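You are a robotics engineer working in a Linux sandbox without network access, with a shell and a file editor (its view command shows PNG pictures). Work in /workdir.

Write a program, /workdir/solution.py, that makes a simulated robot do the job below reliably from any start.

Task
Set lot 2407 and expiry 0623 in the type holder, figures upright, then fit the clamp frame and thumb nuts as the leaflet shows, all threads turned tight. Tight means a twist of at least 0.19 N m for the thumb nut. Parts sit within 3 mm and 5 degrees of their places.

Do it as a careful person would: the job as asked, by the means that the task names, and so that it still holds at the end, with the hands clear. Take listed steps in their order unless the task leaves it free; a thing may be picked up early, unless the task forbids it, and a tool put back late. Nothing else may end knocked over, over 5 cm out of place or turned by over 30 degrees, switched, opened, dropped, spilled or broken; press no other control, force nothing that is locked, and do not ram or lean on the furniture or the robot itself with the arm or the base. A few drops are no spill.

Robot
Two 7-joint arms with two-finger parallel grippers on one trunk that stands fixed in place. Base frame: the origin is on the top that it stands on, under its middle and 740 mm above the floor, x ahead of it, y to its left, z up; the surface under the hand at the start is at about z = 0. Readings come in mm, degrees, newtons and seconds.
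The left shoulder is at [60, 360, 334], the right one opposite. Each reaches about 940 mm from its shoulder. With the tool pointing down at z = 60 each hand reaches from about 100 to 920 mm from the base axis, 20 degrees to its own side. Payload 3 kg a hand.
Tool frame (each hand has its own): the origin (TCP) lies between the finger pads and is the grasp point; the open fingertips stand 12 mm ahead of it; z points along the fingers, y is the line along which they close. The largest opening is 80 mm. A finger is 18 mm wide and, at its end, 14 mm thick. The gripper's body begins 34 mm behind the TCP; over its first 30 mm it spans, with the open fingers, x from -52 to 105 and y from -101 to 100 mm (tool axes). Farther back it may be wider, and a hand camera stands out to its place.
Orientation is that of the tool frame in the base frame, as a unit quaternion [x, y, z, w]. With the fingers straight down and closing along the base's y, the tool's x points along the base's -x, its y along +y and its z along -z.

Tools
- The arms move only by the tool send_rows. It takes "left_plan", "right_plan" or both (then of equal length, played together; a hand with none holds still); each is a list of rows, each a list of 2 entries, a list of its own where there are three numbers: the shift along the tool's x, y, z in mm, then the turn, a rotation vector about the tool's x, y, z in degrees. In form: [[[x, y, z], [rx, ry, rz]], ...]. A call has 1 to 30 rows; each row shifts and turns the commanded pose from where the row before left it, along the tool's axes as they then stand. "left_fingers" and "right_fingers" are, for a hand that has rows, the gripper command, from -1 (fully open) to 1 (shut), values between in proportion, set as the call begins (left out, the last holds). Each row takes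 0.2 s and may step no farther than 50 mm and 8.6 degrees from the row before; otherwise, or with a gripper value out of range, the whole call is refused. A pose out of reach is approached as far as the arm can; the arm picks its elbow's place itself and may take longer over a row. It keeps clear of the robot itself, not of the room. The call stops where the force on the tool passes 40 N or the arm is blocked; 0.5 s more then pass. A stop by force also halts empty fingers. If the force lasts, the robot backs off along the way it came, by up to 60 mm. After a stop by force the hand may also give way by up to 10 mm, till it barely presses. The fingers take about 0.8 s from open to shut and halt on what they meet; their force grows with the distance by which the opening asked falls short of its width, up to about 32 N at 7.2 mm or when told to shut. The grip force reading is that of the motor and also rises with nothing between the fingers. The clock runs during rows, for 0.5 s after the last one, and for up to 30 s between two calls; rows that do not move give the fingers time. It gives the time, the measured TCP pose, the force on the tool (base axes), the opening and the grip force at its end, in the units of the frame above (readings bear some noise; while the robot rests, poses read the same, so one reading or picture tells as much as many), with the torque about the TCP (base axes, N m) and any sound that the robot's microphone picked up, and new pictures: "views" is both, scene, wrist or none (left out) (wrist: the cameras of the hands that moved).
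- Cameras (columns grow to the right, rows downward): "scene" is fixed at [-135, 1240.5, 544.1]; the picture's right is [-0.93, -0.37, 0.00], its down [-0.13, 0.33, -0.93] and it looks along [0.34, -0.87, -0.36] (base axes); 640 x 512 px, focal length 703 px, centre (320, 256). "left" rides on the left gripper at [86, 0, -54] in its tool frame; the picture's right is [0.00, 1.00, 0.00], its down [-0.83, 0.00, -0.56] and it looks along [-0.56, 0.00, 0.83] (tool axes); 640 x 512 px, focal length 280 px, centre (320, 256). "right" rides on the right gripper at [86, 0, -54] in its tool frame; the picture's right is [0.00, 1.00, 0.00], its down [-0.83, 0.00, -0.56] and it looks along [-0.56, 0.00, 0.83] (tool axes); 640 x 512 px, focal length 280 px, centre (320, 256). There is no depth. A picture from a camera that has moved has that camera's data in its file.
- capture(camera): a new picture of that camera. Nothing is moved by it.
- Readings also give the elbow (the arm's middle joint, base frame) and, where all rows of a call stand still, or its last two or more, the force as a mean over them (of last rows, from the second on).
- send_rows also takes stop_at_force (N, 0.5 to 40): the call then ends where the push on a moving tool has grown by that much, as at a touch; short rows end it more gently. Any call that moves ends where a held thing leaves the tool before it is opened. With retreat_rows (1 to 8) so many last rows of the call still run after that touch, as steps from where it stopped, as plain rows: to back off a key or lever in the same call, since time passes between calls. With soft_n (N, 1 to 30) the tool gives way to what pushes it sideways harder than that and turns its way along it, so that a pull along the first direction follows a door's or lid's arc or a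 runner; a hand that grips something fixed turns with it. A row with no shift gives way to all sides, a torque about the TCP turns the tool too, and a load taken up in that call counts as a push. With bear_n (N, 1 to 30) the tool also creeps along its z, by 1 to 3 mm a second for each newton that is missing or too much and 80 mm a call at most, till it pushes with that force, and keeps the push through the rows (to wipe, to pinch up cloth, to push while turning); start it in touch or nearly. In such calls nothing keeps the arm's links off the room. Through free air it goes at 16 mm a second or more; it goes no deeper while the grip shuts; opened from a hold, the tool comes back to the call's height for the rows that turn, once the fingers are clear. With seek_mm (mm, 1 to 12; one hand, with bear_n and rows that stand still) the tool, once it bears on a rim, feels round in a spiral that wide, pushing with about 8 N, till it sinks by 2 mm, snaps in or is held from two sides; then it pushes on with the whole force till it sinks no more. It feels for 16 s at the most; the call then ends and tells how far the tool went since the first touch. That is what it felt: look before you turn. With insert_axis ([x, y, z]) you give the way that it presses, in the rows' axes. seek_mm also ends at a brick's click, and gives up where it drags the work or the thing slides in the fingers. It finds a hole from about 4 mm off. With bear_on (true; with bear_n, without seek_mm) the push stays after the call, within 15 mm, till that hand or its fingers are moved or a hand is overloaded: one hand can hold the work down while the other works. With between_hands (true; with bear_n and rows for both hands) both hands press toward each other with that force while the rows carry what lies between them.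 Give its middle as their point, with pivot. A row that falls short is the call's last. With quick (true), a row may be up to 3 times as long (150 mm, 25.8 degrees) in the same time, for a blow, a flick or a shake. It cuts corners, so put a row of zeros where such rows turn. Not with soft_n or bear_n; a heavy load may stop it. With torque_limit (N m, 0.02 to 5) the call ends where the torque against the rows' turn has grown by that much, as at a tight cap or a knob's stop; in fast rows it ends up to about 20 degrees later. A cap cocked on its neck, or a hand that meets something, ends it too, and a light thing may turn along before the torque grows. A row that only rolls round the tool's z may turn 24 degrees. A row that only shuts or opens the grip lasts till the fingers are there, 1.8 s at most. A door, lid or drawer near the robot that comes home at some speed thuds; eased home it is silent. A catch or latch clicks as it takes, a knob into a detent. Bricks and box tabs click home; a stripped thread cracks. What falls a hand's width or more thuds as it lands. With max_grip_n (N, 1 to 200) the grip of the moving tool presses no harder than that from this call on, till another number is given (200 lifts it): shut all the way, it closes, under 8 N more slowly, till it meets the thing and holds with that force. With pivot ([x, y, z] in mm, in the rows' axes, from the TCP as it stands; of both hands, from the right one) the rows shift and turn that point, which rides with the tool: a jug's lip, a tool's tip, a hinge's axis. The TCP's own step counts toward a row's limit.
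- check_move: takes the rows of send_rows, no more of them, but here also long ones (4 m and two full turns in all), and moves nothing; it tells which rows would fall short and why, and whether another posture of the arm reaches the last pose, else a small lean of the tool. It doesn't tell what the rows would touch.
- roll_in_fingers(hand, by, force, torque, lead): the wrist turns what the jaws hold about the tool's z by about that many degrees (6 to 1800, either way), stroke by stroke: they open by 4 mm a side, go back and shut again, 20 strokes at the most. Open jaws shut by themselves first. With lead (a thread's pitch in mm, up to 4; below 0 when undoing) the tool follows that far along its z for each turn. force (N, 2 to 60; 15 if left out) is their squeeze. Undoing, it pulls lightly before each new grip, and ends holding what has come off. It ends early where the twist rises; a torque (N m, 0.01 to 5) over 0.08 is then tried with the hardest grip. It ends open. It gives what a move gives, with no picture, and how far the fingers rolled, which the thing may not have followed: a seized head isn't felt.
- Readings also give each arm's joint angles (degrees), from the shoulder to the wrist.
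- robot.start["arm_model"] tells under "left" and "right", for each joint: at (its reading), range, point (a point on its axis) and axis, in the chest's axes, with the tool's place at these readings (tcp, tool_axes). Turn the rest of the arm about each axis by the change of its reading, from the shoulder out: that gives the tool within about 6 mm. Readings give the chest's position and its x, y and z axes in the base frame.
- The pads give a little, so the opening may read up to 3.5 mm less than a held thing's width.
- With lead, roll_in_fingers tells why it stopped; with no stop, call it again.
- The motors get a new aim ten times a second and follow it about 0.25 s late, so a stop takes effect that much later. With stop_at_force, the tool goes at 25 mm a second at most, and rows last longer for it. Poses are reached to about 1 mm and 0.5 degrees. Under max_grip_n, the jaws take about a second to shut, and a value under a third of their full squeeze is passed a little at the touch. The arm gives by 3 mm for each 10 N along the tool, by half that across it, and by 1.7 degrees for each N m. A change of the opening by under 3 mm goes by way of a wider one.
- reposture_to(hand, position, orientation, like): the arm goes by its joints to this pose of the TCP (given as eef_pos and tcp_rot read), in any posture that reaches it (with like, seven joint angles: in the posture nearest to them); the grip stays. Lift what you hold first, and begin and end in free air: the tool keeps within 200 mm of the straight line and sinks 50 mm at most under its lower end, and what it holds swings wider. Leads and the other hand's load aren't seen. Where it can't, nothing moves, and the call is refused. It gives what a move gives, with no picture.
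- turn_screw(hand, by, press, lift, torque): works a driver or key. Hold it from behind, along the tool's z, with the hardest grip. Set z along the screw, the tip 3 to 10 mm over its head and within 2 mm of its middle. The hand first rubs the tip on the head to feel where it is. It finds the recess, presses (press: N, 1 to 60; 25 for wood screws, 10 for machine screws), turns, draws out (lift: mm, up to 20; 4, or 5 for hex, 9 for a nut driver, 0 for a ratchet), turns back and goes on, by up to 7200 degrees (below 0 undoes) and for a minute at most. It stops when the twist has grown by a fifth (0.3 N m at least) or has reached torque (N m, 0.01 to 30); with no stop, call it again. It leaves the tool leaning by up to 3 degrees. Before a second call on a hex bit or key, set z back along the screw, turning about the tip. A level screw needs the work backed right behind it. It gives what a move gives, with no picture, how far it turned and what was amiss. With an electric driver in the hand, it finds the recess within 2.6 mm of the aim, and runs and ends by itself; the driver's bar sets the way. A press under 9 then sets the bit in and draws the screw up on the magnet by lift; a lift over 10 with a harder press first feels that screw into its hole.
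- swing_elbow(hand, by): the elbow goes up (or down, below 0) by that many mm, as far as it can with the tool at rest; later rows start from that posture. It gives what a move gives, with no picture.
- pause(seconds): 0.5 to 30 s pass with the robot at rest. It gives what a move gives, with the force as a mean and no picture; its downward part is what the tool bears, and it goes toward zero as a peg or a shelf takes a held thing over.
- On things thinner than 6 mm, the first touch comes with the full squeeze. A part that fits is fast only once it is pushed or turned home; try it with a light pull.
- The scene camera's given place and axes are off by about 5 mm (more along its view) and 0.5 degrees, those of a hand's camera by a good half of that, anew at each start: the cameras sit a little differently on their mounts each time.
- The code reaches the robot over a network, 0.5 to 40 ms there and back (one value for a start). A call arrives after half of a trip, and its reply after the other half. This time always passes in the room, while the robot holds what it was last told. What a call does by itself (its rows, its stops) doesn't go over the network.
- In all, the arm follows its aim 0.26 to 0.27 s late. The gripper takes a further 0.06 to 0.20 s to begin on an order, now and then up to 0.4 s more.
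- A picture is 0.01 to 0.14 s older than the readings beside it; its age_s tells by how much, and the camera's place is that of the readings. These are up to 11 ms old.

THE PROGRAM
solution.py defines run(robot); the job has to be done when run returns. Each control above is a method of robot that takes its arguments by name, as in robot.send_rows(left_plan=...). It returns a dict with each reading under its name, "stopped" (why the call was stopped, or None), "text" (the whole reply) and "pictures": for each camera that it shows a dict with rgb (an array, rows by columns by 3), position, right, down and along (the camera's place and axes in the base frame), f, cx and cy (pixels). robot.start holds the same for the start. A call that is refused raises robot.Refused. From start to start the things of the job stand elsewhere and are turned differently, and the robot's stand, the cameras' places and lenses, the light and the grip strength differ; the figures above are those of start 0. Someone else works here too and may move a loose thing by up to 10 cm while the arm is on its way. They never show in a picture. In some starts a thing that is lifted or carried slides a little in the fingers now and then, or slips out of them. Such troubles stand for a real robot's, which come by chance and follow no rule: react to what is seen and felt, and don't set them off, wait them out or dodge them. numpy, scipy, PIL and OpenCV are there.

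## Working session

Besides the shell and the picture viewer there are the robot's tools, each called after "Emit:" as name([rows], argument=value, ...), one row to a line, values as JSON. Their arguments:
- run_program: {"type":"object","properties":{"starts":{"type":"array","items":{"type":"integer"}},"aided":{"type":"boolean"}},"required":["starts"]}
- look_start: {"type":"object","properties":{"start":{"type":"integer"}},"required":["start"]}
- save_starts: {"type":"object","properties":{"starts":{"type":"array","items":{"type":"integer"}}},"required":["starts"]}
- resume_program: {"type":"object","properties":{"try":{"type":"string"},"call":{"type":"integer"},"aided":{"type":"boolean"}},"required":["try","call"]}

Start 0 reads:
t: 0.0
left_eef_pos: [456.3, 385.7, 321.0]
left_tcp_rot: [0.0, 1.0, 0.0, 0.0]
left_ft_force: [0.1, -0.5, 0.0]
left_wrist_torque: [-0.01, -0.01, 0.04]
left_finger_gap: 79.9
left_grasp_force: 0.1
left_joint angles: [-4.5, -25.7, 0.8, 146.6, 0.4, 59.1, -4.0]
left_elbow: [-1.6, 353.1, 653.6]
right_eef_pos: [558.0, -42.9, 334.0]
right_tcp_rot: [0.0, 1.0, 0.0, 0.0]
right_ft_force: [0.8, 0.2, 0.4]
right_wrist_torque: [-0.02, -0.01, 0.01]
right_finger_gap: 79.9
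right_grasp_force: 0.0
right_joint angles: [27.5, 7.3, 5.2, 109.0, -0.7, 63.7, 33.0]
right_elbow: [162.3, -296.0, 639.7]
chest position: [0.0, 0.1, 333.9]
chest axes: [[1.0, 0.0, 0.0], [0.0, 1.0, 0.0], [0.0, 0.0, 1.0]]
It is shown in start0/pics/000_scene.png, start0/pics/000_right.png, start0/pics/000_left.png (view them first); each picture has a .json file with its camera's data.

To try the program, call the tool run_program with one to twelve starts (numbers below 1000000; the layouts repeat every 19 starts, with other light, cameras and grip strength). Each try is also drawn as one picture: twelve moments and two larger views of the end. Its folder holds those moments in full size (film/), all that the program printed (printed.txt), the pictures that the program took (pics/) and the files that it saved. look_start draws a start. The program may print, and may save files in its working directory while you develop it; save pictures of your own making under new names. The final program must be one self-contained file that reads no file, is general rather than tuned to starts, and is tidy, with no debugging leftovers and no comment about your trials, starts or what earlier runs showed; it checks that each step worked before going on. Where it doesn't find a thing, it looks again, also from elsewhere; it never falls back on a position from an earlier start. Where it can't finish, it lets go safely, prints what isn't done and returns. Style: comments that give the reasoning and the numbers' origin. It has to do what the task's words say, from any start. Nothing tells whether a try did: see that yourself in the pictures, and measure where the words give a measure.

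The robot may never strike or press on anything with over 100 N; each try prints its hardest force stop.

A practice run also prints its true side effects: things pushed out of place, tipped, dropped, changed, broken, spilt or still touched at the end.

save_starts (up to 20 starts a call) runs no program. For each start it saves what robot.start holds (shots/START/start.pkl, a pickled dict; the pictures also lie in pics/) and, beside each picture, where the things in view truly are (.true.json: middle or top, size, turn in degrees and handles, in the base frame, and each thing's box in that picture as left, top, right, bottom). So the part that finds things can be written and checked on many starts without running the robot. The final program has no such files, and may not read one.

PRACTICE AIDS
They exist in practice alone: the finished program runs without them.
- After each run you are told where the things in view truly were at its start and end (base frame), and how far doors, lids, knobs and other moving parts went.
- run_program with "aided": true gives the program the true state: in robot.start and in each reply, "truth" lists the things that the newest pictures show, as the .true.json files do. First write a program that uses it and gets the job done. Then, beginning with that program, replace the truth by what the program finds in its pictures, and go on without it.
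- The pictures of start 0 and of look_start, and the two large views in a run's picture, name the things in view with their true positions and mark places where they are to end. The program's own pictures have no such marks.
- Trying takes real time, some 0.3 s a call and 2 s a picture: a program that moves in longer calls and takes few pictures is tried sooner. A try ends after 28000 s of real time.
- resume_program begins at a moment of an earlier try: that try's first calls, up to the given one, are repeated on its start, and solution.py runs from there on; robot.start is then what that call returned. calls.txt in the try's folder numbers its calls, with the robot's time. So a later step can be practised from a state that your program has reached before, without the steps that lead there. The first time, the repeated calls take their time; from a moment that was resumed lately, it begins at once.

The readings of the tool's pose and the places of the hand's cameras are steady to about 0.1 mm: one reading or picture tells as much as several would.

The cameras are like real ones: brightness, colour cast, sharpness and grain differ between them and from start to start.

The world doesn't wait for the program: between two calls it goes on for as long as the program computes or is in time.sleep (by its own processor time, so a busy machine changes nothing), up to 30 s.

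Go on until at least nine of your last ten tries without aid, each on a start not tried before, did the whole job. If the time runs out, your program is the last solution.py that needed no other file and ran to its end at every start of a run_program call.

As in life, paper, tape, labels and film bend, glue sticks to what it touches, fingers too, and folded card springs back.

```bash
cd /workdir; ls -laR . | head -50; cat start0/pics/*.json; nproc; free -g; python3 -V
```

```text
.:
total 16
drwxr-xr-x  4 agent agent 4096 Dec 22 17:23 .
drwxr-xr-x 22 root  root  4096 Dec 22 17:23 ..
drwxr-xr-x  2 agent agent 4096 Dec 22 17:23 pics
drwxr-xr-x  3 agent agent 4096 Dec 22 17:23 start0

./pics:
total 8
drwxr-xr-x 2 agent agent 4096 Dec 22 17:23 .
drwxr-xr-x 4 agent agent 4096 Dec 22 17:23 ..

./start0:
total 12
drwxr-xr-x 3 agent agent 4096 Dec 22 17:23 .
drwxr-xr-x 4 agent agent 4096 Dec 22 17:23 ..
drwxr-xr-x 2 agent agent 4096 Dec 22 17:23 pics

./start0/pics:
total 1204
drwxr-xr-x 2 agent agent   4096 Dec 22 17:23 .
drwxr-xr-x 3 agent agent   4096 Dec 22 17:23 ..
-rw-r--r-- 1 agent agent    194 Jan  1  1970 000_left.json
-rw-r--r-- 1 agent agent 398057 Jan  1  1970 000_left.png
-rw-r--r-- 1 agent agent    194 Jan  1  1970 000_right.json
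-rw-r--r-- 1 agent agent 362009 Jan  1  1970 000_right.png
-rw-r--r-- 1 agent agent    196 Jan  1  1970 000_scene.json
-rw-r--r-- 1 agent agent 446452 Jan  1  1970 000_scene.png
{"position": [370.3, 385.8, 376.2], "right": [-0.0002, 1.0, -0.0006], "down": [0.8273, 0.0004, 0.5618], "along": [0.5618, -0.0004, -0.8273], "f": 280.0, "cx": 320.0, "cy": 256.0, "age_s": 0.043}{"position": [473.8, -42.7, 388.6], "right": [-0.0001, 1.0, -0.0008], "down": [0.8274, 0.0005, 0.5616], "along": [0.5616, -0.0006, -0.8274], "f": 280.0, "cx": 320.0, "cy": 256.0, "age_s": 0.047}{"position": [-135.0, 1240.5, 544.1], "right": [-0.9297, -0.3683, 0.0], "down": [-0.1323, 0.334, -0.9332], "along": [0.3437, -0.8676, -0.3593], "f": 703.4, "cx": 320.0, "cy": 256.0, "age_s": 0.04}2
               total        used        free      shared  buff/cache   available
Mem:               3           0           3           0           0           3
Swap:              0           0           0
Python 3.13.15
```

View /workdir/start0/pics/000_scene.png

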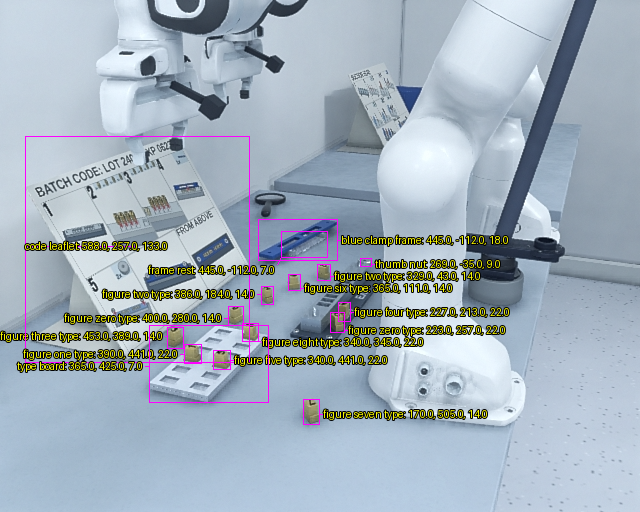

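View /workdir/start0/pics/000_right.png

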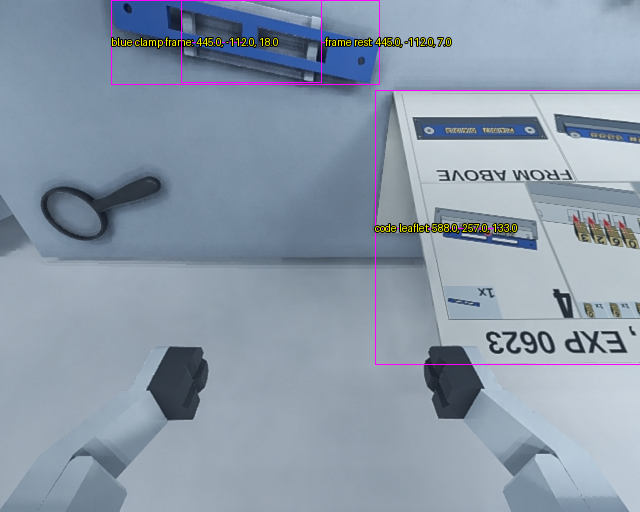

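View /workdir/start0/pics/000_left.png

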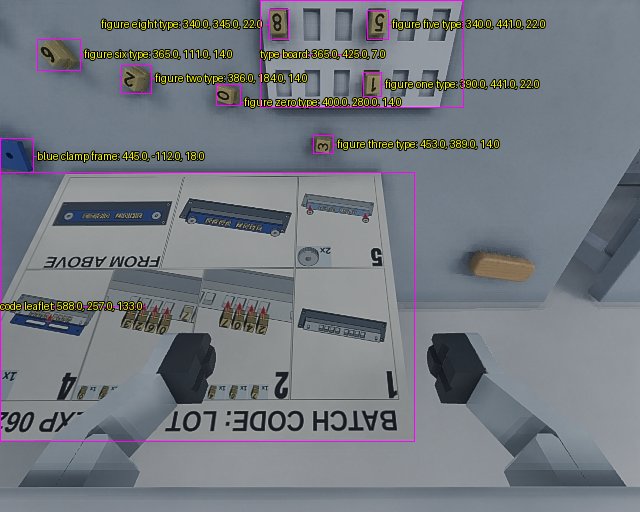

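Emit:
save_starts(starts=[0,1,2,3,4,5,6,7,8,9,10,11,12,13,14,15,16,17,18])

```text
shots/0: start.pkl, pics/000_scene.true.json, pics/000_right.true.json, pics/000_left.true.json
shots/1: start.pkl, pics/000_scene.true.json, pics/000_right.true.json, pics/000_left.true.json
shots/2: start.pkl, pics/000_scene.true.json, pics/000_right.true.json, pics/000_left.true.json
shots/3: start.pkl, pics/000_scene.true.json, pics/000_right.true.json, pics/000_left.true.json
shots/4: start.pkl, pics/000_scene.true.json, pics/000_right.true.json, pics/000_left.true.json
shots/5: start.pkl, pics/000_scene.true.json, pics/000_right.true.json, pics/000_left.true.json
shots/6: start.pkl, pics/000_scene.true.json, pics/000_right.true.json, pics/000_left.true.json
shots/7: start.pkl, pics/000_scene.true.json, pics/000_right.true.json, pics/000_left.true.json
shots/8: start.pkl, pics/000_scene.true.json, pics/000_right.true.json, pics/000_left.true.json
shots/9: start.pkl, pics/000_scene.true.json, pics/000_right.true.json, pics/000_left.true.json
shots/10: start.pkl, pics/000_scene.true.json, pics/000_right.true.json, pics/000_left.true.json
shots/11: start.pkl, pics/000_scene.true.json, pics/000_right.true.json, pics/000_left.true.json
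shots/12: start.pkl, pics/000_scene.true.json, pics/000_right.true.json, pics/000_left.true.json
shots/13: start.pkl, pics/000_scene.true.json, pics/000_right.true.json, pics/000_left.true.json
shots/14: start.pkl, pics/000_scene.true.json, pics/000_right.true.json, pics/000_left.true.json
shots/15: start.pkl, pics/000_scene.true.json, pics/000_right.true.json, pics/000_left.true.json
shots/16: start.pkl, pics/000_scene.true.json, pics/000_right.true.json, pics/000_left.true.json
shots/17: start.pkl, pics/000_scene.true.json, pics/000_right.true.json, pics/000_left.true.json
shots/18: start.pkl, pics/000_scene.true.json, pics/000_right.true.json, pics/000_left.true.json
```

Emit:
look_start(start=1)

```text
t: 0.0
left_eef_pos: [573.0, 176.2, 308.4]
left_tcp_rot: [0.0, 1.0, 0.0, 0.0]
left_ft_force: [0.2, 0.1, 0.5]
left_wrist_torque: [-0.01, -0.01, -0.01]
left_finger_gap: 80.0
left_grasp_force: 0.0
left_joint angles: [14.7, 0.9, 5.0, 121.0, -0.1, 58.1, 19.8]
left_elbow: [145.1, 333.6, 651.4]
right_eef_pos: [577.2, -290.5, 350.7]
right_tcp_rot: [0.0, 1.0, 0.0, 0.0]
right_ft_force: [-0.1, 0.4, 0.3]
right_wrist_torque: [-0.04, -0.03, -0.01]
right_finger_gap: 80.1
right_grasp_force: 0.1
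right_joint angles: [4.0, -5.2, 3.5, 121.8, 0.4, 63.4, 7.4]
right_elbow: [112.2, -351.5, 654.0]
chest position: [0.0, -0.1, 334.0]
chest axes: [[1.0, 0.0, 0.0], [0.0, 1.0, 0.0], [0.0, 0.0, 1.0]]
pictures: runs/002_start1/pics/000_scene.png, runs/002_start1/pics/000_right.png, runs/002_start1/pics/000_left.png
```

```bash
cd /workdir; cat shots/0/pics/000_scene.true.json | head -c 6000; echo; python3 -c "
import pickle
d=pickle.load(open('shots/0/start.pkl','rb'))
for k,v in d.items():
    if k=='pictures':
        for c,p in v.items(): print(c,{a:(b if a!='rgb' else b.shape) for a,b in p.items()})
    else: print(k,v)
"; pip list 2>/dev/null
```

```text
{"time_s": 0.0, "things": [{"name": "figure two type", "centre": [386.0, 184.0, 14.0], "size": [14.0, 22.0, 28.0], "yaw": -125.0, "tilt": 0, "foot_top_z": [0.0, 28.0], "box": [261, 286, 273, 304]}, {"name": "figure four type", "centre": [227.0, 213.0, 22.0], "size": [14.0, 22.0, 28.0], "yaw": -2.0, "tilt": 0, "foot_top_z": [8.0, 36.0], "box": [338, 302, 350, 321]}, {"name": "figure zero type", "centre": [400.0, 280.0, 14.0], "size": [14.0, 22.0, 28.0], "yaw": -17.0, "tilt": 0, "foot_top_z": [0.0, 28.0], "box": [228, 306, 243, 325]}, {"name": "figure seven type", "centre": [170.0, 505.0, 14.0], "size": [14.0, 22.0, 28.0], "yaw": 48.0, "tilt": 0, "foot_top_z": [0.0, 28.0], "box": [303, 399, 319, 424]}, {"name": "figure zero type", "centre": [223.0, 257.0, 22.0], "size": [14.0, 22.0, 28.0], "yaw": 46.0, "tilt": 0, "foot_top_z": [8.0, 36.0], "box": [330, 312, 344, 332]}, {"name": "figure six type", "centre": [365.0, 111.0, 14.0], "size": [14.0, 22.0, 28.0], "yaw": -60.0, "tilt": 0, "foot_top_z": [0.0, 28.0], "box": [288, 274, 300, 290]}, {"name": "figure two type", "centre": [329.0, 43.0, 14.0], "size": [14.0, 22.0, 28.0],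 "yaw": 81.0, "tilt": 0, "foot_top_z": [0.0, 28.0], "box": [317, 264, 330, 280]}, {"name": "figure three type", "centre": [453.0, 389.0, 14.0], "size": [14.0, 22.0, 28.0], "yaw": 172.0, "tilt": 0, "foot_top_z": [0.0, 28.0], "box": [167, 327, 183, 348]}, {"name": "blue clamp frame", "centre": [445.0, -112.0, 18.0], "size": [266.0, 36.0, 8.0], "yaw": -100.0, "tilt": 0, "foot_top_z": [14.0, 22.0], "box": [258, 219, 337, 260]}, {"name": "thumb nut", "centre": [269.0, -35.0, 9.0], "size": [26.0, 25.0, 18.0], "yaw": -95.0, "tilt": 0, "foot_top_z": [0.0, 18.0], "box": [360, 258, 371, 266]}, {"name": "code leaflet", "centre": [588.0, 257.0, 133.0], "size": [420.0, 193.0, 265.0], "yaw": -90.0, "tilt": 0, "foot_top_z": [0.0, 265.0], "box": [25, 136, 249, 362]}, {"name": "figure one type", "centre": [390.0, 441.0, 22.0], "size": [14.0, 22.0, 28.0], "yaw": -90.0, "tilt": 0, "foot_top_z": [8.0, 36.0], "box": [184, 344, 201, 363]}, {"name": "figure eight type", "centre": [340.0, 345.0, 22.0], "size": [14.0, 22.0, 28.0], "yaw": -90.0, "tilt": 0, "foot_top_z": [8.0, 36.0], "box": [242, 323, 258, 341]}, {"name": "figure five type", "centre": [340.0, 441.0, 22.0], "size": [14.0, 22.0, 28.0], "yaw": -90.0, "tilt": 0, "foot_top_z": [8.0, 36.0], "box": [213, 350, 230, 369]}, {"name": "type board", "centre": [365.0, 425.0, 7.0], "size": [196.0, 96.0, 13.0], "yaw": -90.0, "tilt": 0, "foot_top_z": [0.0, 13.0], "box": [149, 325, 268, 402]}, {"name": "frame rest", "centre": [445.0, -112.0, 7.0], "size": [140.0, 56.0, 14.0], "yaw": -100.0, "tilt": 0, "foot_top_z": [0.0, 14.0], "box": [281, 231, 327, 257]}]}
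stopped None
text t: 0.0
left_eef_pos: [456.3, 385.7, 321.0]
left_tcp_rot: [0.0, 1.0, 0.0, 0.0]
left_ft_force: [0.1, -0.5, 0.0]
left_wrist_torque: [-0.01, -0.01, 0.04]
left_finger_gap: 79.9
left_grasp_force: 0.1
left_joint angles: [-4.5, -25.7, 0.8, 146.6, 0.4, 59.1, -4.0]
left_elbow: [-1.6, 353.1, 653.6]
right_eef_pos: [558.0, -42.9, 334.0]
right_tcp_rot: [0.0, 1.0, 0.0, 0.0]
right_ft_force: [0.8, 0.2, 0.4]
right_wrist_torque: [-0.02, -0.01, 0.01]
right_finger_gap: 79.9
right_grasp_force: 0.0
right_joint angles: [27.5, 7.3, 5.2, 109.0, -0.7, 63.7, 33.0]
right_elbow: [162.3, -296.0, 639.7]
chest position: [0.0, 0.1, 333.9]
chest axes: [[1.0, 0.0, 0.0], [0.0, 1.0, 0.0], [0.0, 0.0, 1.0]]
t 0.0
left_eef_pos [456.3, 385.7, 321.0]
left_tcp_rot [0.0, 1.0, 0.0, 0.0]
left_ft_force [0.1, -0.5, 0.0]
left_wrist_torque [-0.01, -0.01, 0.04]
left_finger_gap 79.9
left_grasp_force 0.1
left_joint angles [-4.5, -25.7, 0.8, 146.6, 0.4, 59.1, -4.0]
left_elbow [-1.6, 353.1, 653.6]
right_eef_pos [558.0, -42.9, 334.0]
right_tcp_rot [0.0, 1.0, 0.0, 0.0]
right_ft_force [0.8, 0.2, 0.4]
right_wrist_torque [-0.02, -0.01, 0.01]
right_finger_gap 79.9
right_grasp_force 0.0
right_joint angles [27.5, 7.3, 5.2, 109.0, -0.7, 63.7, 33.0]
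right_elbow [162.3, -296.0, 639.7]
chest position [0.0, 0.1, 333.9]
chest axes [[1.0, 0.0, 0.0], [0.0, 1.0, 0.0], [0.0, 0.0, 1.0]]
scene {'position': array([-135. , 1240.5,  544.1]), 'right': array([-0.9297, -0.3683,  0.    ]), 'down': array([-0.1323,  0.334 , -0.9332]), 'along': array([ 0.3437, -0.8676, -0.3593]), 'f': 703.4, 'cx': 320.0, 'cy': 256.0, 'age_s': 0.04, 'rgb': (512, 640, 3)}
right {'position': array([473.8, -42.7, 388.6]), 'right': array([-1.e-04,  1.e+00, -8.e-04]), 'down': array([8.274e-01, 5.000e-04, 5.616e-01]), 'along': array([ 5.616e-01, -6.000e-04, -8.274e-01]), 'f': 280.0, 'cx': 320.0, 'cy': 256.0, 'age_s': 0.047, 'rgb': (512, 640, 3)}
left {'position': array([370.3, 385.8, 376.2]), 'right': array([-2.e-04,  1.e+00, -6.e-04]), 'down': array([8.273e-01, 4.000e-04, 5.618e-01]), 'along': array([ 5.618e-01, -4.000e-04, -8.273e-01]), 'f': 280.0, 'cx': 320.0, 'cy': 256.0, 'age_s': 0.043, 'rgb': (512, 640, 3)}
arm_model {'left': {'at': [-4.49, -25.69, 0.77, 146.61, 0.39, 59.07, -4.0], 'range': [[-164.0, 164.0], [-99.0, 99.0], [-164.0, 164.0], [6.0, 174.0], [-164.0, 164.0], [-33.0, 179.0], [-209.0, 119.0]], 'point': [[60.0, 360.0, 0.0], [60.0, 360.0, 0.0], [-76.6, 349.3, 284.8], [-2.4, 354.0, 320.6], [368.6, 379.4, 194.0], [368.6, 379.4, 194.0], [456.4, 385.5, 87.0]], 'axis': [[0.0, 0.0, -1.0], [-0.0784, 0.9969, 0.0], [0.4322, 0.034, -0.9011], [-0.0663, 0.9978, 0.0058], [-0.8558, -0.0599, 0.5139], [-0.0698, 0.9976, 0.0], [-0.0001, 0.0, 1.0]], 'slides': [False, False, False, False, False, False, False], 'tcp': [456.4, 385.5, -13.0], 'tool_axes': [[-1.0, 0.0, -0.0001], [0.0, 1.0, 0.0], [0.0001, 0.0, -1.0]]}, 'right': {'at': [27.48, 7.27, 5.23, 109.03, -0.73, 63.74, 32.99], 'range': [[-164.0, 164.0], [-99.0, 99.0], [-164.0, 164.0], [6.0, 174.0], [-164.0, 164.0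], [-33.0, 179.0], [-209.0, 119.0]], 'point': [[60.0, -360.0, 0.0], [60.0, -360.0, 0.0], [95.5, -341.6, 313.5], [164.3, -297.3, 303.1], [484.3, -90.8, 207.1], [484.3, -90.8, 207.1], [558.1, -42.9, 100.1]], 'axis': [[0.0, 0.0, 1.0], [-0.4614, 0.8872, 0.0], [0.1123, 0.0584, 0.992], [-0.5397, 0.8418, 0.0115], [0.7521, 0.4883, -0.4425], [-0.5445, 0.8388, 0.0001], [-0.0001, 0.0, -1.0]], 'slides': [False, False, False, False, False, False, False], 'tcp': [558.1, -42.9, 0.1], 'tool_axes': [[-1.0, 0.0, 0.0001], [0.0, 1.0, 0.0], [-0.0001, 0.0, -1.0]]}}
```

View /workdir/runs/002_start1/pics/000_scene.png

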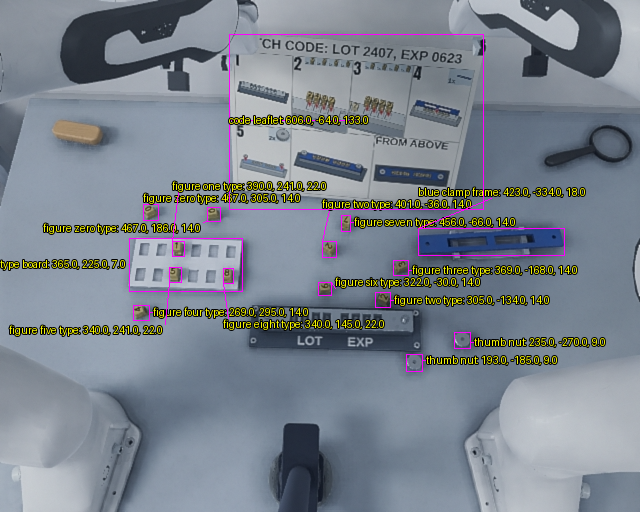

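```bash
cd /workdir; cat > show_truth.py <<'E'
import json,pickle,sys,glob
for s in range(19):
    d=pickle.load(open(f'shots/{s}/start.pkl','rb'))
    print('==',s,'cam',d['pictures']['scene']['position'],d['pictures']['scene']['f'],d['pictures']['left']['f'],d['pictures']['right']['f'],'L',d['left_eef_pos'],'R',d['right_eef_pos'],d['chest position'],d['arm_model']['left']['point'][0])
    T={}
    for c in ('scene','left','right'):
        for t in json.load(open(f'shots/{s}/pics/000_{c}.true.json'))['things']:
            T[(t['name'],tuple(t['centre']))]=t
    for k in sorted(T):
        t=T[k]; print('   ',t['name'].replace('figure ','').replace(' type',''),t['centre'],t['yaw'],t['tilt'] or '', t['size'] if 'figure' not in t['name'] and s<2 else '',{a:b for a,b in t.items() if a not in('name','centre','yaw','tilt','size','foot_top_z','box')} or '')
E
python3 show_truth.py | sed 's/\.0//g'
python3 -c "
from PIL import Image
for k,r in enumerate([range(0,6),range(6,12),range(12,19)]):
    r=list(r)
    im=Image.new('RGB',(640*3,512*((len(r)+2)//3)))
    for i,s in enumerate(r): im.paste(Image.open(f'shots/{s}/pics/000_scene.png'),(640*(i%3),512*(i//3)))
    im.save(f'pics/scenes{k}.png')
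"
```

```text
== 0 cam [-135.  1240.5  544.1] 703.4 280 280 L [456.3, 385.7, 321] R [558, -42.9, 334] [0, 0.1, 333.9] [60, 360, 0]
    blue clamp frame [445, -112, 18] -100  [266, 36, 8] 
    code leaflet [588, 257, 133] -90  [420, 193, 265] 
    eight [340, 345, 22] -90   
    five [340, 441, 22] -90   
    four [227, 213, 22] -2   
    one [390, 441, 22] -90   
    seven [170, 505, 14] 48   
    six [365, 111, 14] -60   
    three [453, 389, 14] 172   
    two [329, 43, 14] 81   
    two [386, 184, 14] -125   
    zero [223, 257, 22] 46   
    zero [400, 280, 14] -17   
    frame rest [445, -112, 7] -100  [140, 56, 14] 
    thumb nut [269, -35, 9] -95  [26, 25, 18] 
    type board [365, 425, 7] -90  [196, 96, 13] 
== 1 cam [ -53.8  -26.2 1033.6] 598.5 280 280 L [573, 176.2, 308.4] R [577.2, -290.5, 350.7] [0, -0.1, 334] [60, 360, 0]
    blue clamp frame [423, -334, 18] -85  [266, 36, 8] 
    code leaflet [606, -64, 133] -94  [420, 193, 265] 
    eight [340, 145, 22] -90   
    five [340, 241, 22] -90   
    four [269, 295, 14] 26   
    one [390, 241, 22] -90   
    seven [456, -66, 14] 83   
    six [322, -30, 14] 10   
    three [369, -168, 14] 25   
    two [305, -134, 14] -25   
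    two [401, -36, 14] 144   
    zero [467, 186, 14] -168   
    zero [467, 305, 14] -146   
    thumb nut [193, -185, 9] -150  [26, 25, 18] 
    thumb nut [235, -270, 9] -27  [26, 25, 18] 
    type board [365, 225, 7] -90  [196, 96, 13] 
== 2 cam [  20.2  -20.7 1058.8] 673.1 280 280 L [523.5, 149.3, 292.6] R [549.6, -292.2, 356.7] [-0.1, 0.1, 334.2] [60, 360, 0]
    blue clamp frame [436, -322, 18] -106   
    code leaflet [616, -72, 133] -90   
    eight [340, 145, 22] -90   
    five [340, 241, 22] -90   
    four [98, 175, 14] 151   
    one [390, 241, 22] -90   
    seven [366, -12, 14] -101   
    six [251, 360, 14] 168   
    three [170, 143, 14] 42   
    two [312, 81, 7] -7 90  
    two [410, 76, 14] -51   
    zero [188, 274, 14] -94   
    zero [461, -28, 14] -112   
    thumb nut [314, -317, 9] 145   
    thumb nut [399, -116, 9] 126   
    type board [365, 225, 7] -90   
== 3 cam [ -36.8  -93.2 1044.9] 603.1 280 280 L [546.2, 122.6, 274.9] R [545, -340.1, 305.1] [0.1, -0, 334] [60, 360, 0]
    blue clamp frame [300, -331, 18] -85   
    code leaflet [539, -192, 133] -94   
    eight [290, 95, 22] -90   
    five [290, 191, 22] -90   
    four [413, 128, 14] 41   
    one [340, 191, 22] -90   
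    seven [290, -29, 14] -116   
    six [349, -26, 14] -12   
    three [234, 81, 14] 137   
    two [218, 246, 14] 66   
    two [399, -11, 14] 107   
    zero [95, -13, 14] -107   
    zero [492, 94, 14] 178   
    thumb nut [222, -415, 9] -120   
    thumb nut [229, -292, 9] -50   
    type board [315, 175, 7] -90   
== 4 cam [-195.3   83.7 1374.6] 703.4 280 280 L [595.5, 332.6, 296.1] R [544.1, -225.4, 351.1] [-0.1, 0.1, 334.1] [60, 360, 0]
    blue clamp frame [388, -209, 18] -77   
    code leaflet [598, -39, 133] -85   
    four [572, 257, 14] -106   
    one [390, 241, 22] -90   
    seven [329, 98, 14] 14   
    six [349, 54, 14] -45   
    three [507, 235, 14] 144   
    two [270, 243, 14] 125   
    two [341, -15, 14] -116   
    zero [187, 172, 14] -127   
    zero [285, 387, 14] 81   
    frame rest [388, -209, 7] -77   
    thumb nut [411, -373, 9] -174   
    thumb nut [447, -13, 9] -176   
    type board [365, 225, 7] -90   
    type brush [635, 470, 17] -100   
== 5 cam [ 11.1 642.8 816.4] 647.6 280 280 L [485, 247.6, 297.7] R [640.5, -114.8, 291.1] [-0, -0.1, 334.1] [60, 360, 0]
    blue clamp frame [413, -237, 18] -90   
    code leaflet [606, 6, 133] -87   
    eight [340, 195, 22] -90   
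    five [340, 291, 22] -90   
    one [390, 291, 22] -90   
    seven [407, -19, 14] -38   
    six [449, -2, 14] 151   
    three [293, 402, 14] 78   
    two [300, 437, 14] 73   
    two [434, 133, 14] -116   
    zero [351, -24, 14] -15   
    zero [505, 360, 14] 14   
    frame rest [413, -237, 7] -90   
    thumb nut [340, 46, 9] 49   
    thumb nut [476, -260, 9] -79   
    type board [365, 275, 7] -90   
== 6 cam [-320.9  283.7  832.9] 540.1 280 280 L [485.1, 5.5, 340.9] R [398.4, -540.8, 270.6] [-0.1, -0.1, 334.1] [60, 360, 0]
    blue clamp frame [283, -498, 18] -71   
    code leaflet [545, -175, 133] -91   
    five [314, -9, 22] -85   
    four [329, 176, 14] -134   
    one [364, -5, 22] -85   
    seven [329, -325, 14] 113   
    six [267, -60, 7] -33 90  
    three [263, -157, 14] -39   
    two [126, 193, 14] 177   
    zero [305, -189, 14] 8   
    zero [394, -270, 14] -35   
    frame rest [283, -498, 7] -71   
    magnifying glass [585, -700, 9] -70   {'handles': [[569, -655, 9]]}
    thumb nut [128, -258, 9] -4   
    thumb nut [284, -250, 9] -102   
    type board [340, -23, 7] -85   
== 7 cam [   3.1 -174.9 1022.4] 703.3 280 280 L [489.4, 246.7, 306.5] R [609.4, -233.4, 295.2] [0.2, 0, 333.7] [60, 360, 0]
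    blue clamp frame [298, -244, 18] -82   
    code leaflet [605, 48, 133] -91   
    eight [340, 245, 22] -90   
    five [340, 341, 22] -90   
    four [165, 259, 14] -89   
    one [390, 341, 22] -90   
    seven [395, -17, 14] 52   
    six [392, 58, 14] -50   
    three [127, 1, 14] 43   
    two [363, 167, 14] -132   
    two [448, 307, 14] 176   
    zero [457, 54, 14] 124   
    zero [538, 301, 14] -170   
    thumb nut [380, -64, 9] 147   
    thumb nut [409, -268, 9] 79   
    type board [365, 325, 7] -90   
== 8 cam [300e-01 6.339e+02 7.847e+02] 703.4 280 280 L [459.2, 320.2, 293] R [556.7, -58.9, 275.1] [0.1, -0.1, 333.9] [60, 360, 0]
    blue clamp frame [373, -206, 18] -97   
    code leaflet [576, 71, 133] -88   
    eight [340, 245, 22] -90   
    five [340, 341, 22] -90   
    four [464, 330, 14] 65   
    one [390, 341, 22] -90   
    seven [328, 120, 14] 92   
    six [266, 234, 14] -59   
    three [404, 178, 14] 96   
    two [419, 125, 14] 48   
    two [506, 336, 14] -27   
    zero [221, 265, 14] 90   
    frame rest [373, -206, 7] -97   
    thumb nut [278, -123, 9] 127   
    thumb nut [337, 66, 9] -32   
    type board [365, 325, 7] -90   
== 9 cam [  -5.4 -135.9 1030.5] 581.2 280 280 L [529.2, 221.7, 298.1] R [544, -151.2, 269] [0.1, -0, 334] [60, 360, 0]
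    blue clamp frame [385, -239, 18] -78   
    code leaflet [587, -161, 133] -92   
    five [340, 241, 22] -90   
    four [182, 129, 14] -86   
    one [390, 241, 22] -90   
    seven [362, 44, 14] -50   
    six [380, 97, 14] 8   
    three [543, 126, 14] -136   
    two [362, -70, 14] 17   
    two [447, 111, 14] -123   
    zero [207, 311, 14] -164   
    zero [398, 388, 14] 178   
    frame rest [385, -239, 7] -78   
    thumb nut [242, -288, 9] -50   
    thumb nut [423, 60, 9] -140   
    type board [365, 225, 7] -90   
== 10 cam [-98.8  -4.1 887.1] 310.6 280 280 L [545.2, 325.5, 293.4] R [606.5, -245.3, 283.7] [-0, -0.1, 334.1] [60, 360, 0]
    blue clamp frame [348, -353, 18] -117   
    code leaflet [594, -79, 133] -92   
    five [340, 241, 22] -90   
    four [363, 7, 14] -150   
    one [390, 241, 22] -90   
    seven [452, 36, 14] 54   
    six [187, -35, 7] 100 90  
    three [481, 236, 14] -98   
    two [199, 208, 14] 46   
    two [329, 360, 14] -167   
    zero [307, 30, 7] 25 90  
    zero [362, 81, 14] -177   
    thumb nut [150, -138, 9] -115   
    thumb nut [385, -131, 9] 129   
    type board [365, 225, 7] -90   
    type brush [635, 470, 17] -100   
== 11 cam [-281.3 -370.5  661.2] 573.3 280 280 L [507.4, 358.2, 288.8] R [556.4, -89.3, 360.5] [-0, 0.2, 334] [60, 360, 0]
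    blue clamp frame [353, -49, 18] -119   
    code leaflet [599, 272, 133] -94   
    eight [340, 345, 22] -90   
    five [340, 441, 22] -90   
    four [185, 317, 14] -175   
    one [390, 441, 22] -90   
    seven [406, 168, 14] -110   
    six [268, 469, 14] -60   
    three [166, 230, 14] 88   
    two [190, 146, 7] -38 90  
    two [365, 113, 14] -80   
    zero [377, 289, 14] -17   
    zero [452, 152, 14] 15   
    thumb nut [97, -2, 9] -174   
    thumb nut [134, -221, 9] -161   
    type board [365, 425, 7] -90   
== 12 cam [  62.3   31.  1059.5] 675.3 280 280 L [592, 296.3, 322.4] R [545.2, -146.4, 269.3] [-0, 0.1, 333.9] [60, 360, 0]
    blue clamp frame [334, -192, 18] -74   
    code leaflet [584, 16, 133] -92   
    five [340, 341, 22] -90   
    four [340, 509, 14] -19   
    one [390, 341, 22] -90   
    seven [168, 313, 14] 148   
    six [256, 349, 14] -81   
    three [438, 186, 14] 129   
    two [307, 141, 7] -138 90  
    two [433, 88, 14] -171   
    zero [202, 236, 14] -109   
    zero [338, 200, 14] 4   
    frame rest [334, -192, 7] -74   
    thumb nut [154, -219, 9] -127   
    thumb nut [300, -21, 9] 125 4  
    type board [365, 325, 7] -90   
== 13 cam [ -87.7 -122.5  999.6] 649.3 280 280 L [514.6, 220.3, 270.3] R [551.9, -156.2, 308.7] [0.1, 0, 334.1] [60, 360, 0]
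    blue clamp frame [327, -293, 18] -95   
    code leaflet [545, 0, 133] -94   
    eight [290, 195, 22] -90   
    five [290, 291, 22] -90   
    four [350, 15, 14] 97   
    one [340, 291, 22] -90   
    seven [187, 323, 14] -140   
    six [217, 269, 7] 64 90  
    three [323, 119, 14] -52   
    two [323, -112, 14] 98   
    two [383, 156, 14] -108   
    zero [168, 191, 10] 41 102  
    zero [457, 281, 14] -34   
    thumb nut [69, -110, 9] -179   
    thumb nut [301, 10, 9] -79   
    type board [315, 275, 7] -90   
== 14 cam [  41.9 -800.5  669.7] 518.6 280 280 L [516.3, 191.7, 350.8] R [595.9, -355.8, 297.8] [-0.1, 0.1, 334] [60, 360, 0]
    blue clamp frame [422, -296, 18] -90   
    code leaflet [590, -93, 133] -93   
    eight [340, 145, 22] -90   
    four [348, 27, 14] -87   
    one [390, 241, 22] -90   
    seven [550, 205, 14] -67   
    six [396, -24, 14] 179   
    three [453, 45, 14] 164   
    two [410, -111, 14] 15   
    zero [266, 229, 14] 30   
    zero [471, 310, 14] 119   
    frame rest [422, -296, 7] -90   
    magnifying glass [635, -550, 9] -70   {'handles': [[618, -505, 9]]}
    thumb nut [257, -301, 9] 106   
    thumb nut [347, -245, 9] 163   
    type board [365, 225, 7] -90   
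== 15 cam [ 123.2 -897.9  457.1] 624.7 280 280 L [462.3, 515, 363.6] R [555.1, -72.9, 306.6] [-0, 0.1, 334] [60, 360, 0]
    blue clamp frame [289, -262, 18] -102   
    code leaflet [588, 29, 133] -85   
    five [340, 341, 22] -90   
    four [229, 172, 22] -21   
    one [390, 341, 22] -90   
    seven [425, 78, 14] 132   
    six [211, 432, 14] 143   
    three [237, 322, 14] -29   
    two [263, 264, 14] -91   
    zero [447, 271, 14] -23   
    zero [522, 338, 14] 75   
    frame rest [289, -262, 7] -102   
    thumb nut [308, 0, 9] -47   
    thumb nut [377, 0, 9] -27   
    type board [365, 325, 7] -90   
    type brush [635, 570, 17] -100   
== 16 cam [-103.8  338.1  904.2] 486 280 280 L [647.6, 157.6, 293.9] R [564, -298.4, 281.7] [-0.1, 0, 334] [60, 360, 0]
    blue clamp frame [312, -322, 18] -67   
    code leaflet [605, -33, 133] -87   
    eight [340, 145, 22] -90   
    four [450, 183, 14] 174   
    seven [324, -9, 14] 62   
    six [461, 75, 14] -64   
    three [388, 94, 14] -153   
    two [342, -150, 14] 2   
    zero [174, 85, 14] -94   
    zero [366, 29, 14] 71   
    frame rest [312, -322, 7] -67   
    magnifying glass [635, -550, 9] -70   {'handles': [[619, -505, 9]]}
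    thumb nut [364, -98, 9] 178   
    thumb nut [471, -256, 9] 86   
    type board [365, 225, 7] -90   
    type brush [635, 470, 17] -100   
== 17 cam [ -80.8  -34.5 1424.3] 703.4 280 280 L [613.5, 288.5, 312.3] R [630.6, -301.7, 277.5] [0, -0.2, 334] [60, 360, 0]
    blue clamp frame [396, -291, 18] -106   
    code leaflet [607, -56, 133] -90   
    four [190, 105, 7] 141 90  
    one [390, 241, 22] -90   
    seven [538, 294, 14] -160   
    six [388, -32, 14] -153   
    three [323, 46, 14] 152   
    two [195, 190, 14] 72   
    two [350, -55, 14] 91   
    zero [193, 250, 14] -21   
    zero [371, 9, 14] 106   
    frame rest [396, -291, 7] -106   
    magnifying glass [635, -550, 9] -70   {'handles': [[619, -505, 9]]}
    thumb nut [130, -118, 9] -6   
    thumb nut [404, -83, 9] -23   
    type brush [635, 470, 17] -100   
== 18 cam [-79.7 930.5 889.9] 703.4 280 280 L [485, -12.5, 358.7] R [454.5, -457.3, 258.4] [0.3, -0.1, 333.8] [60, 360, 0]
    blue clamp frame [453, -322, 18] -74   
    code leaflet [620, -116, 133] -90   
    eight [340, 95, 22] -90   
    four [339, 18, 14] -23   
    one [390, 191, 22] -90   
    seven [420, 25, 14] -15   
    six [469, 145, 14] 58   
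    three [330, 341, 14] -69   
    two [336, -93, 14] -142   
    two [458, -126, 14] 61   
    zero [380, -57, 14] -96   
    zero [424, -78, 14] 6   
    frame rest [453, -322, 7] -74   
    magnifying glass [635, -600, 9] -70   {'handles': [[619, -555, 9]]}
    thumb nut [300, -169, 9] -10 3  
    thumb nut [328, -278, 9] -40   
```

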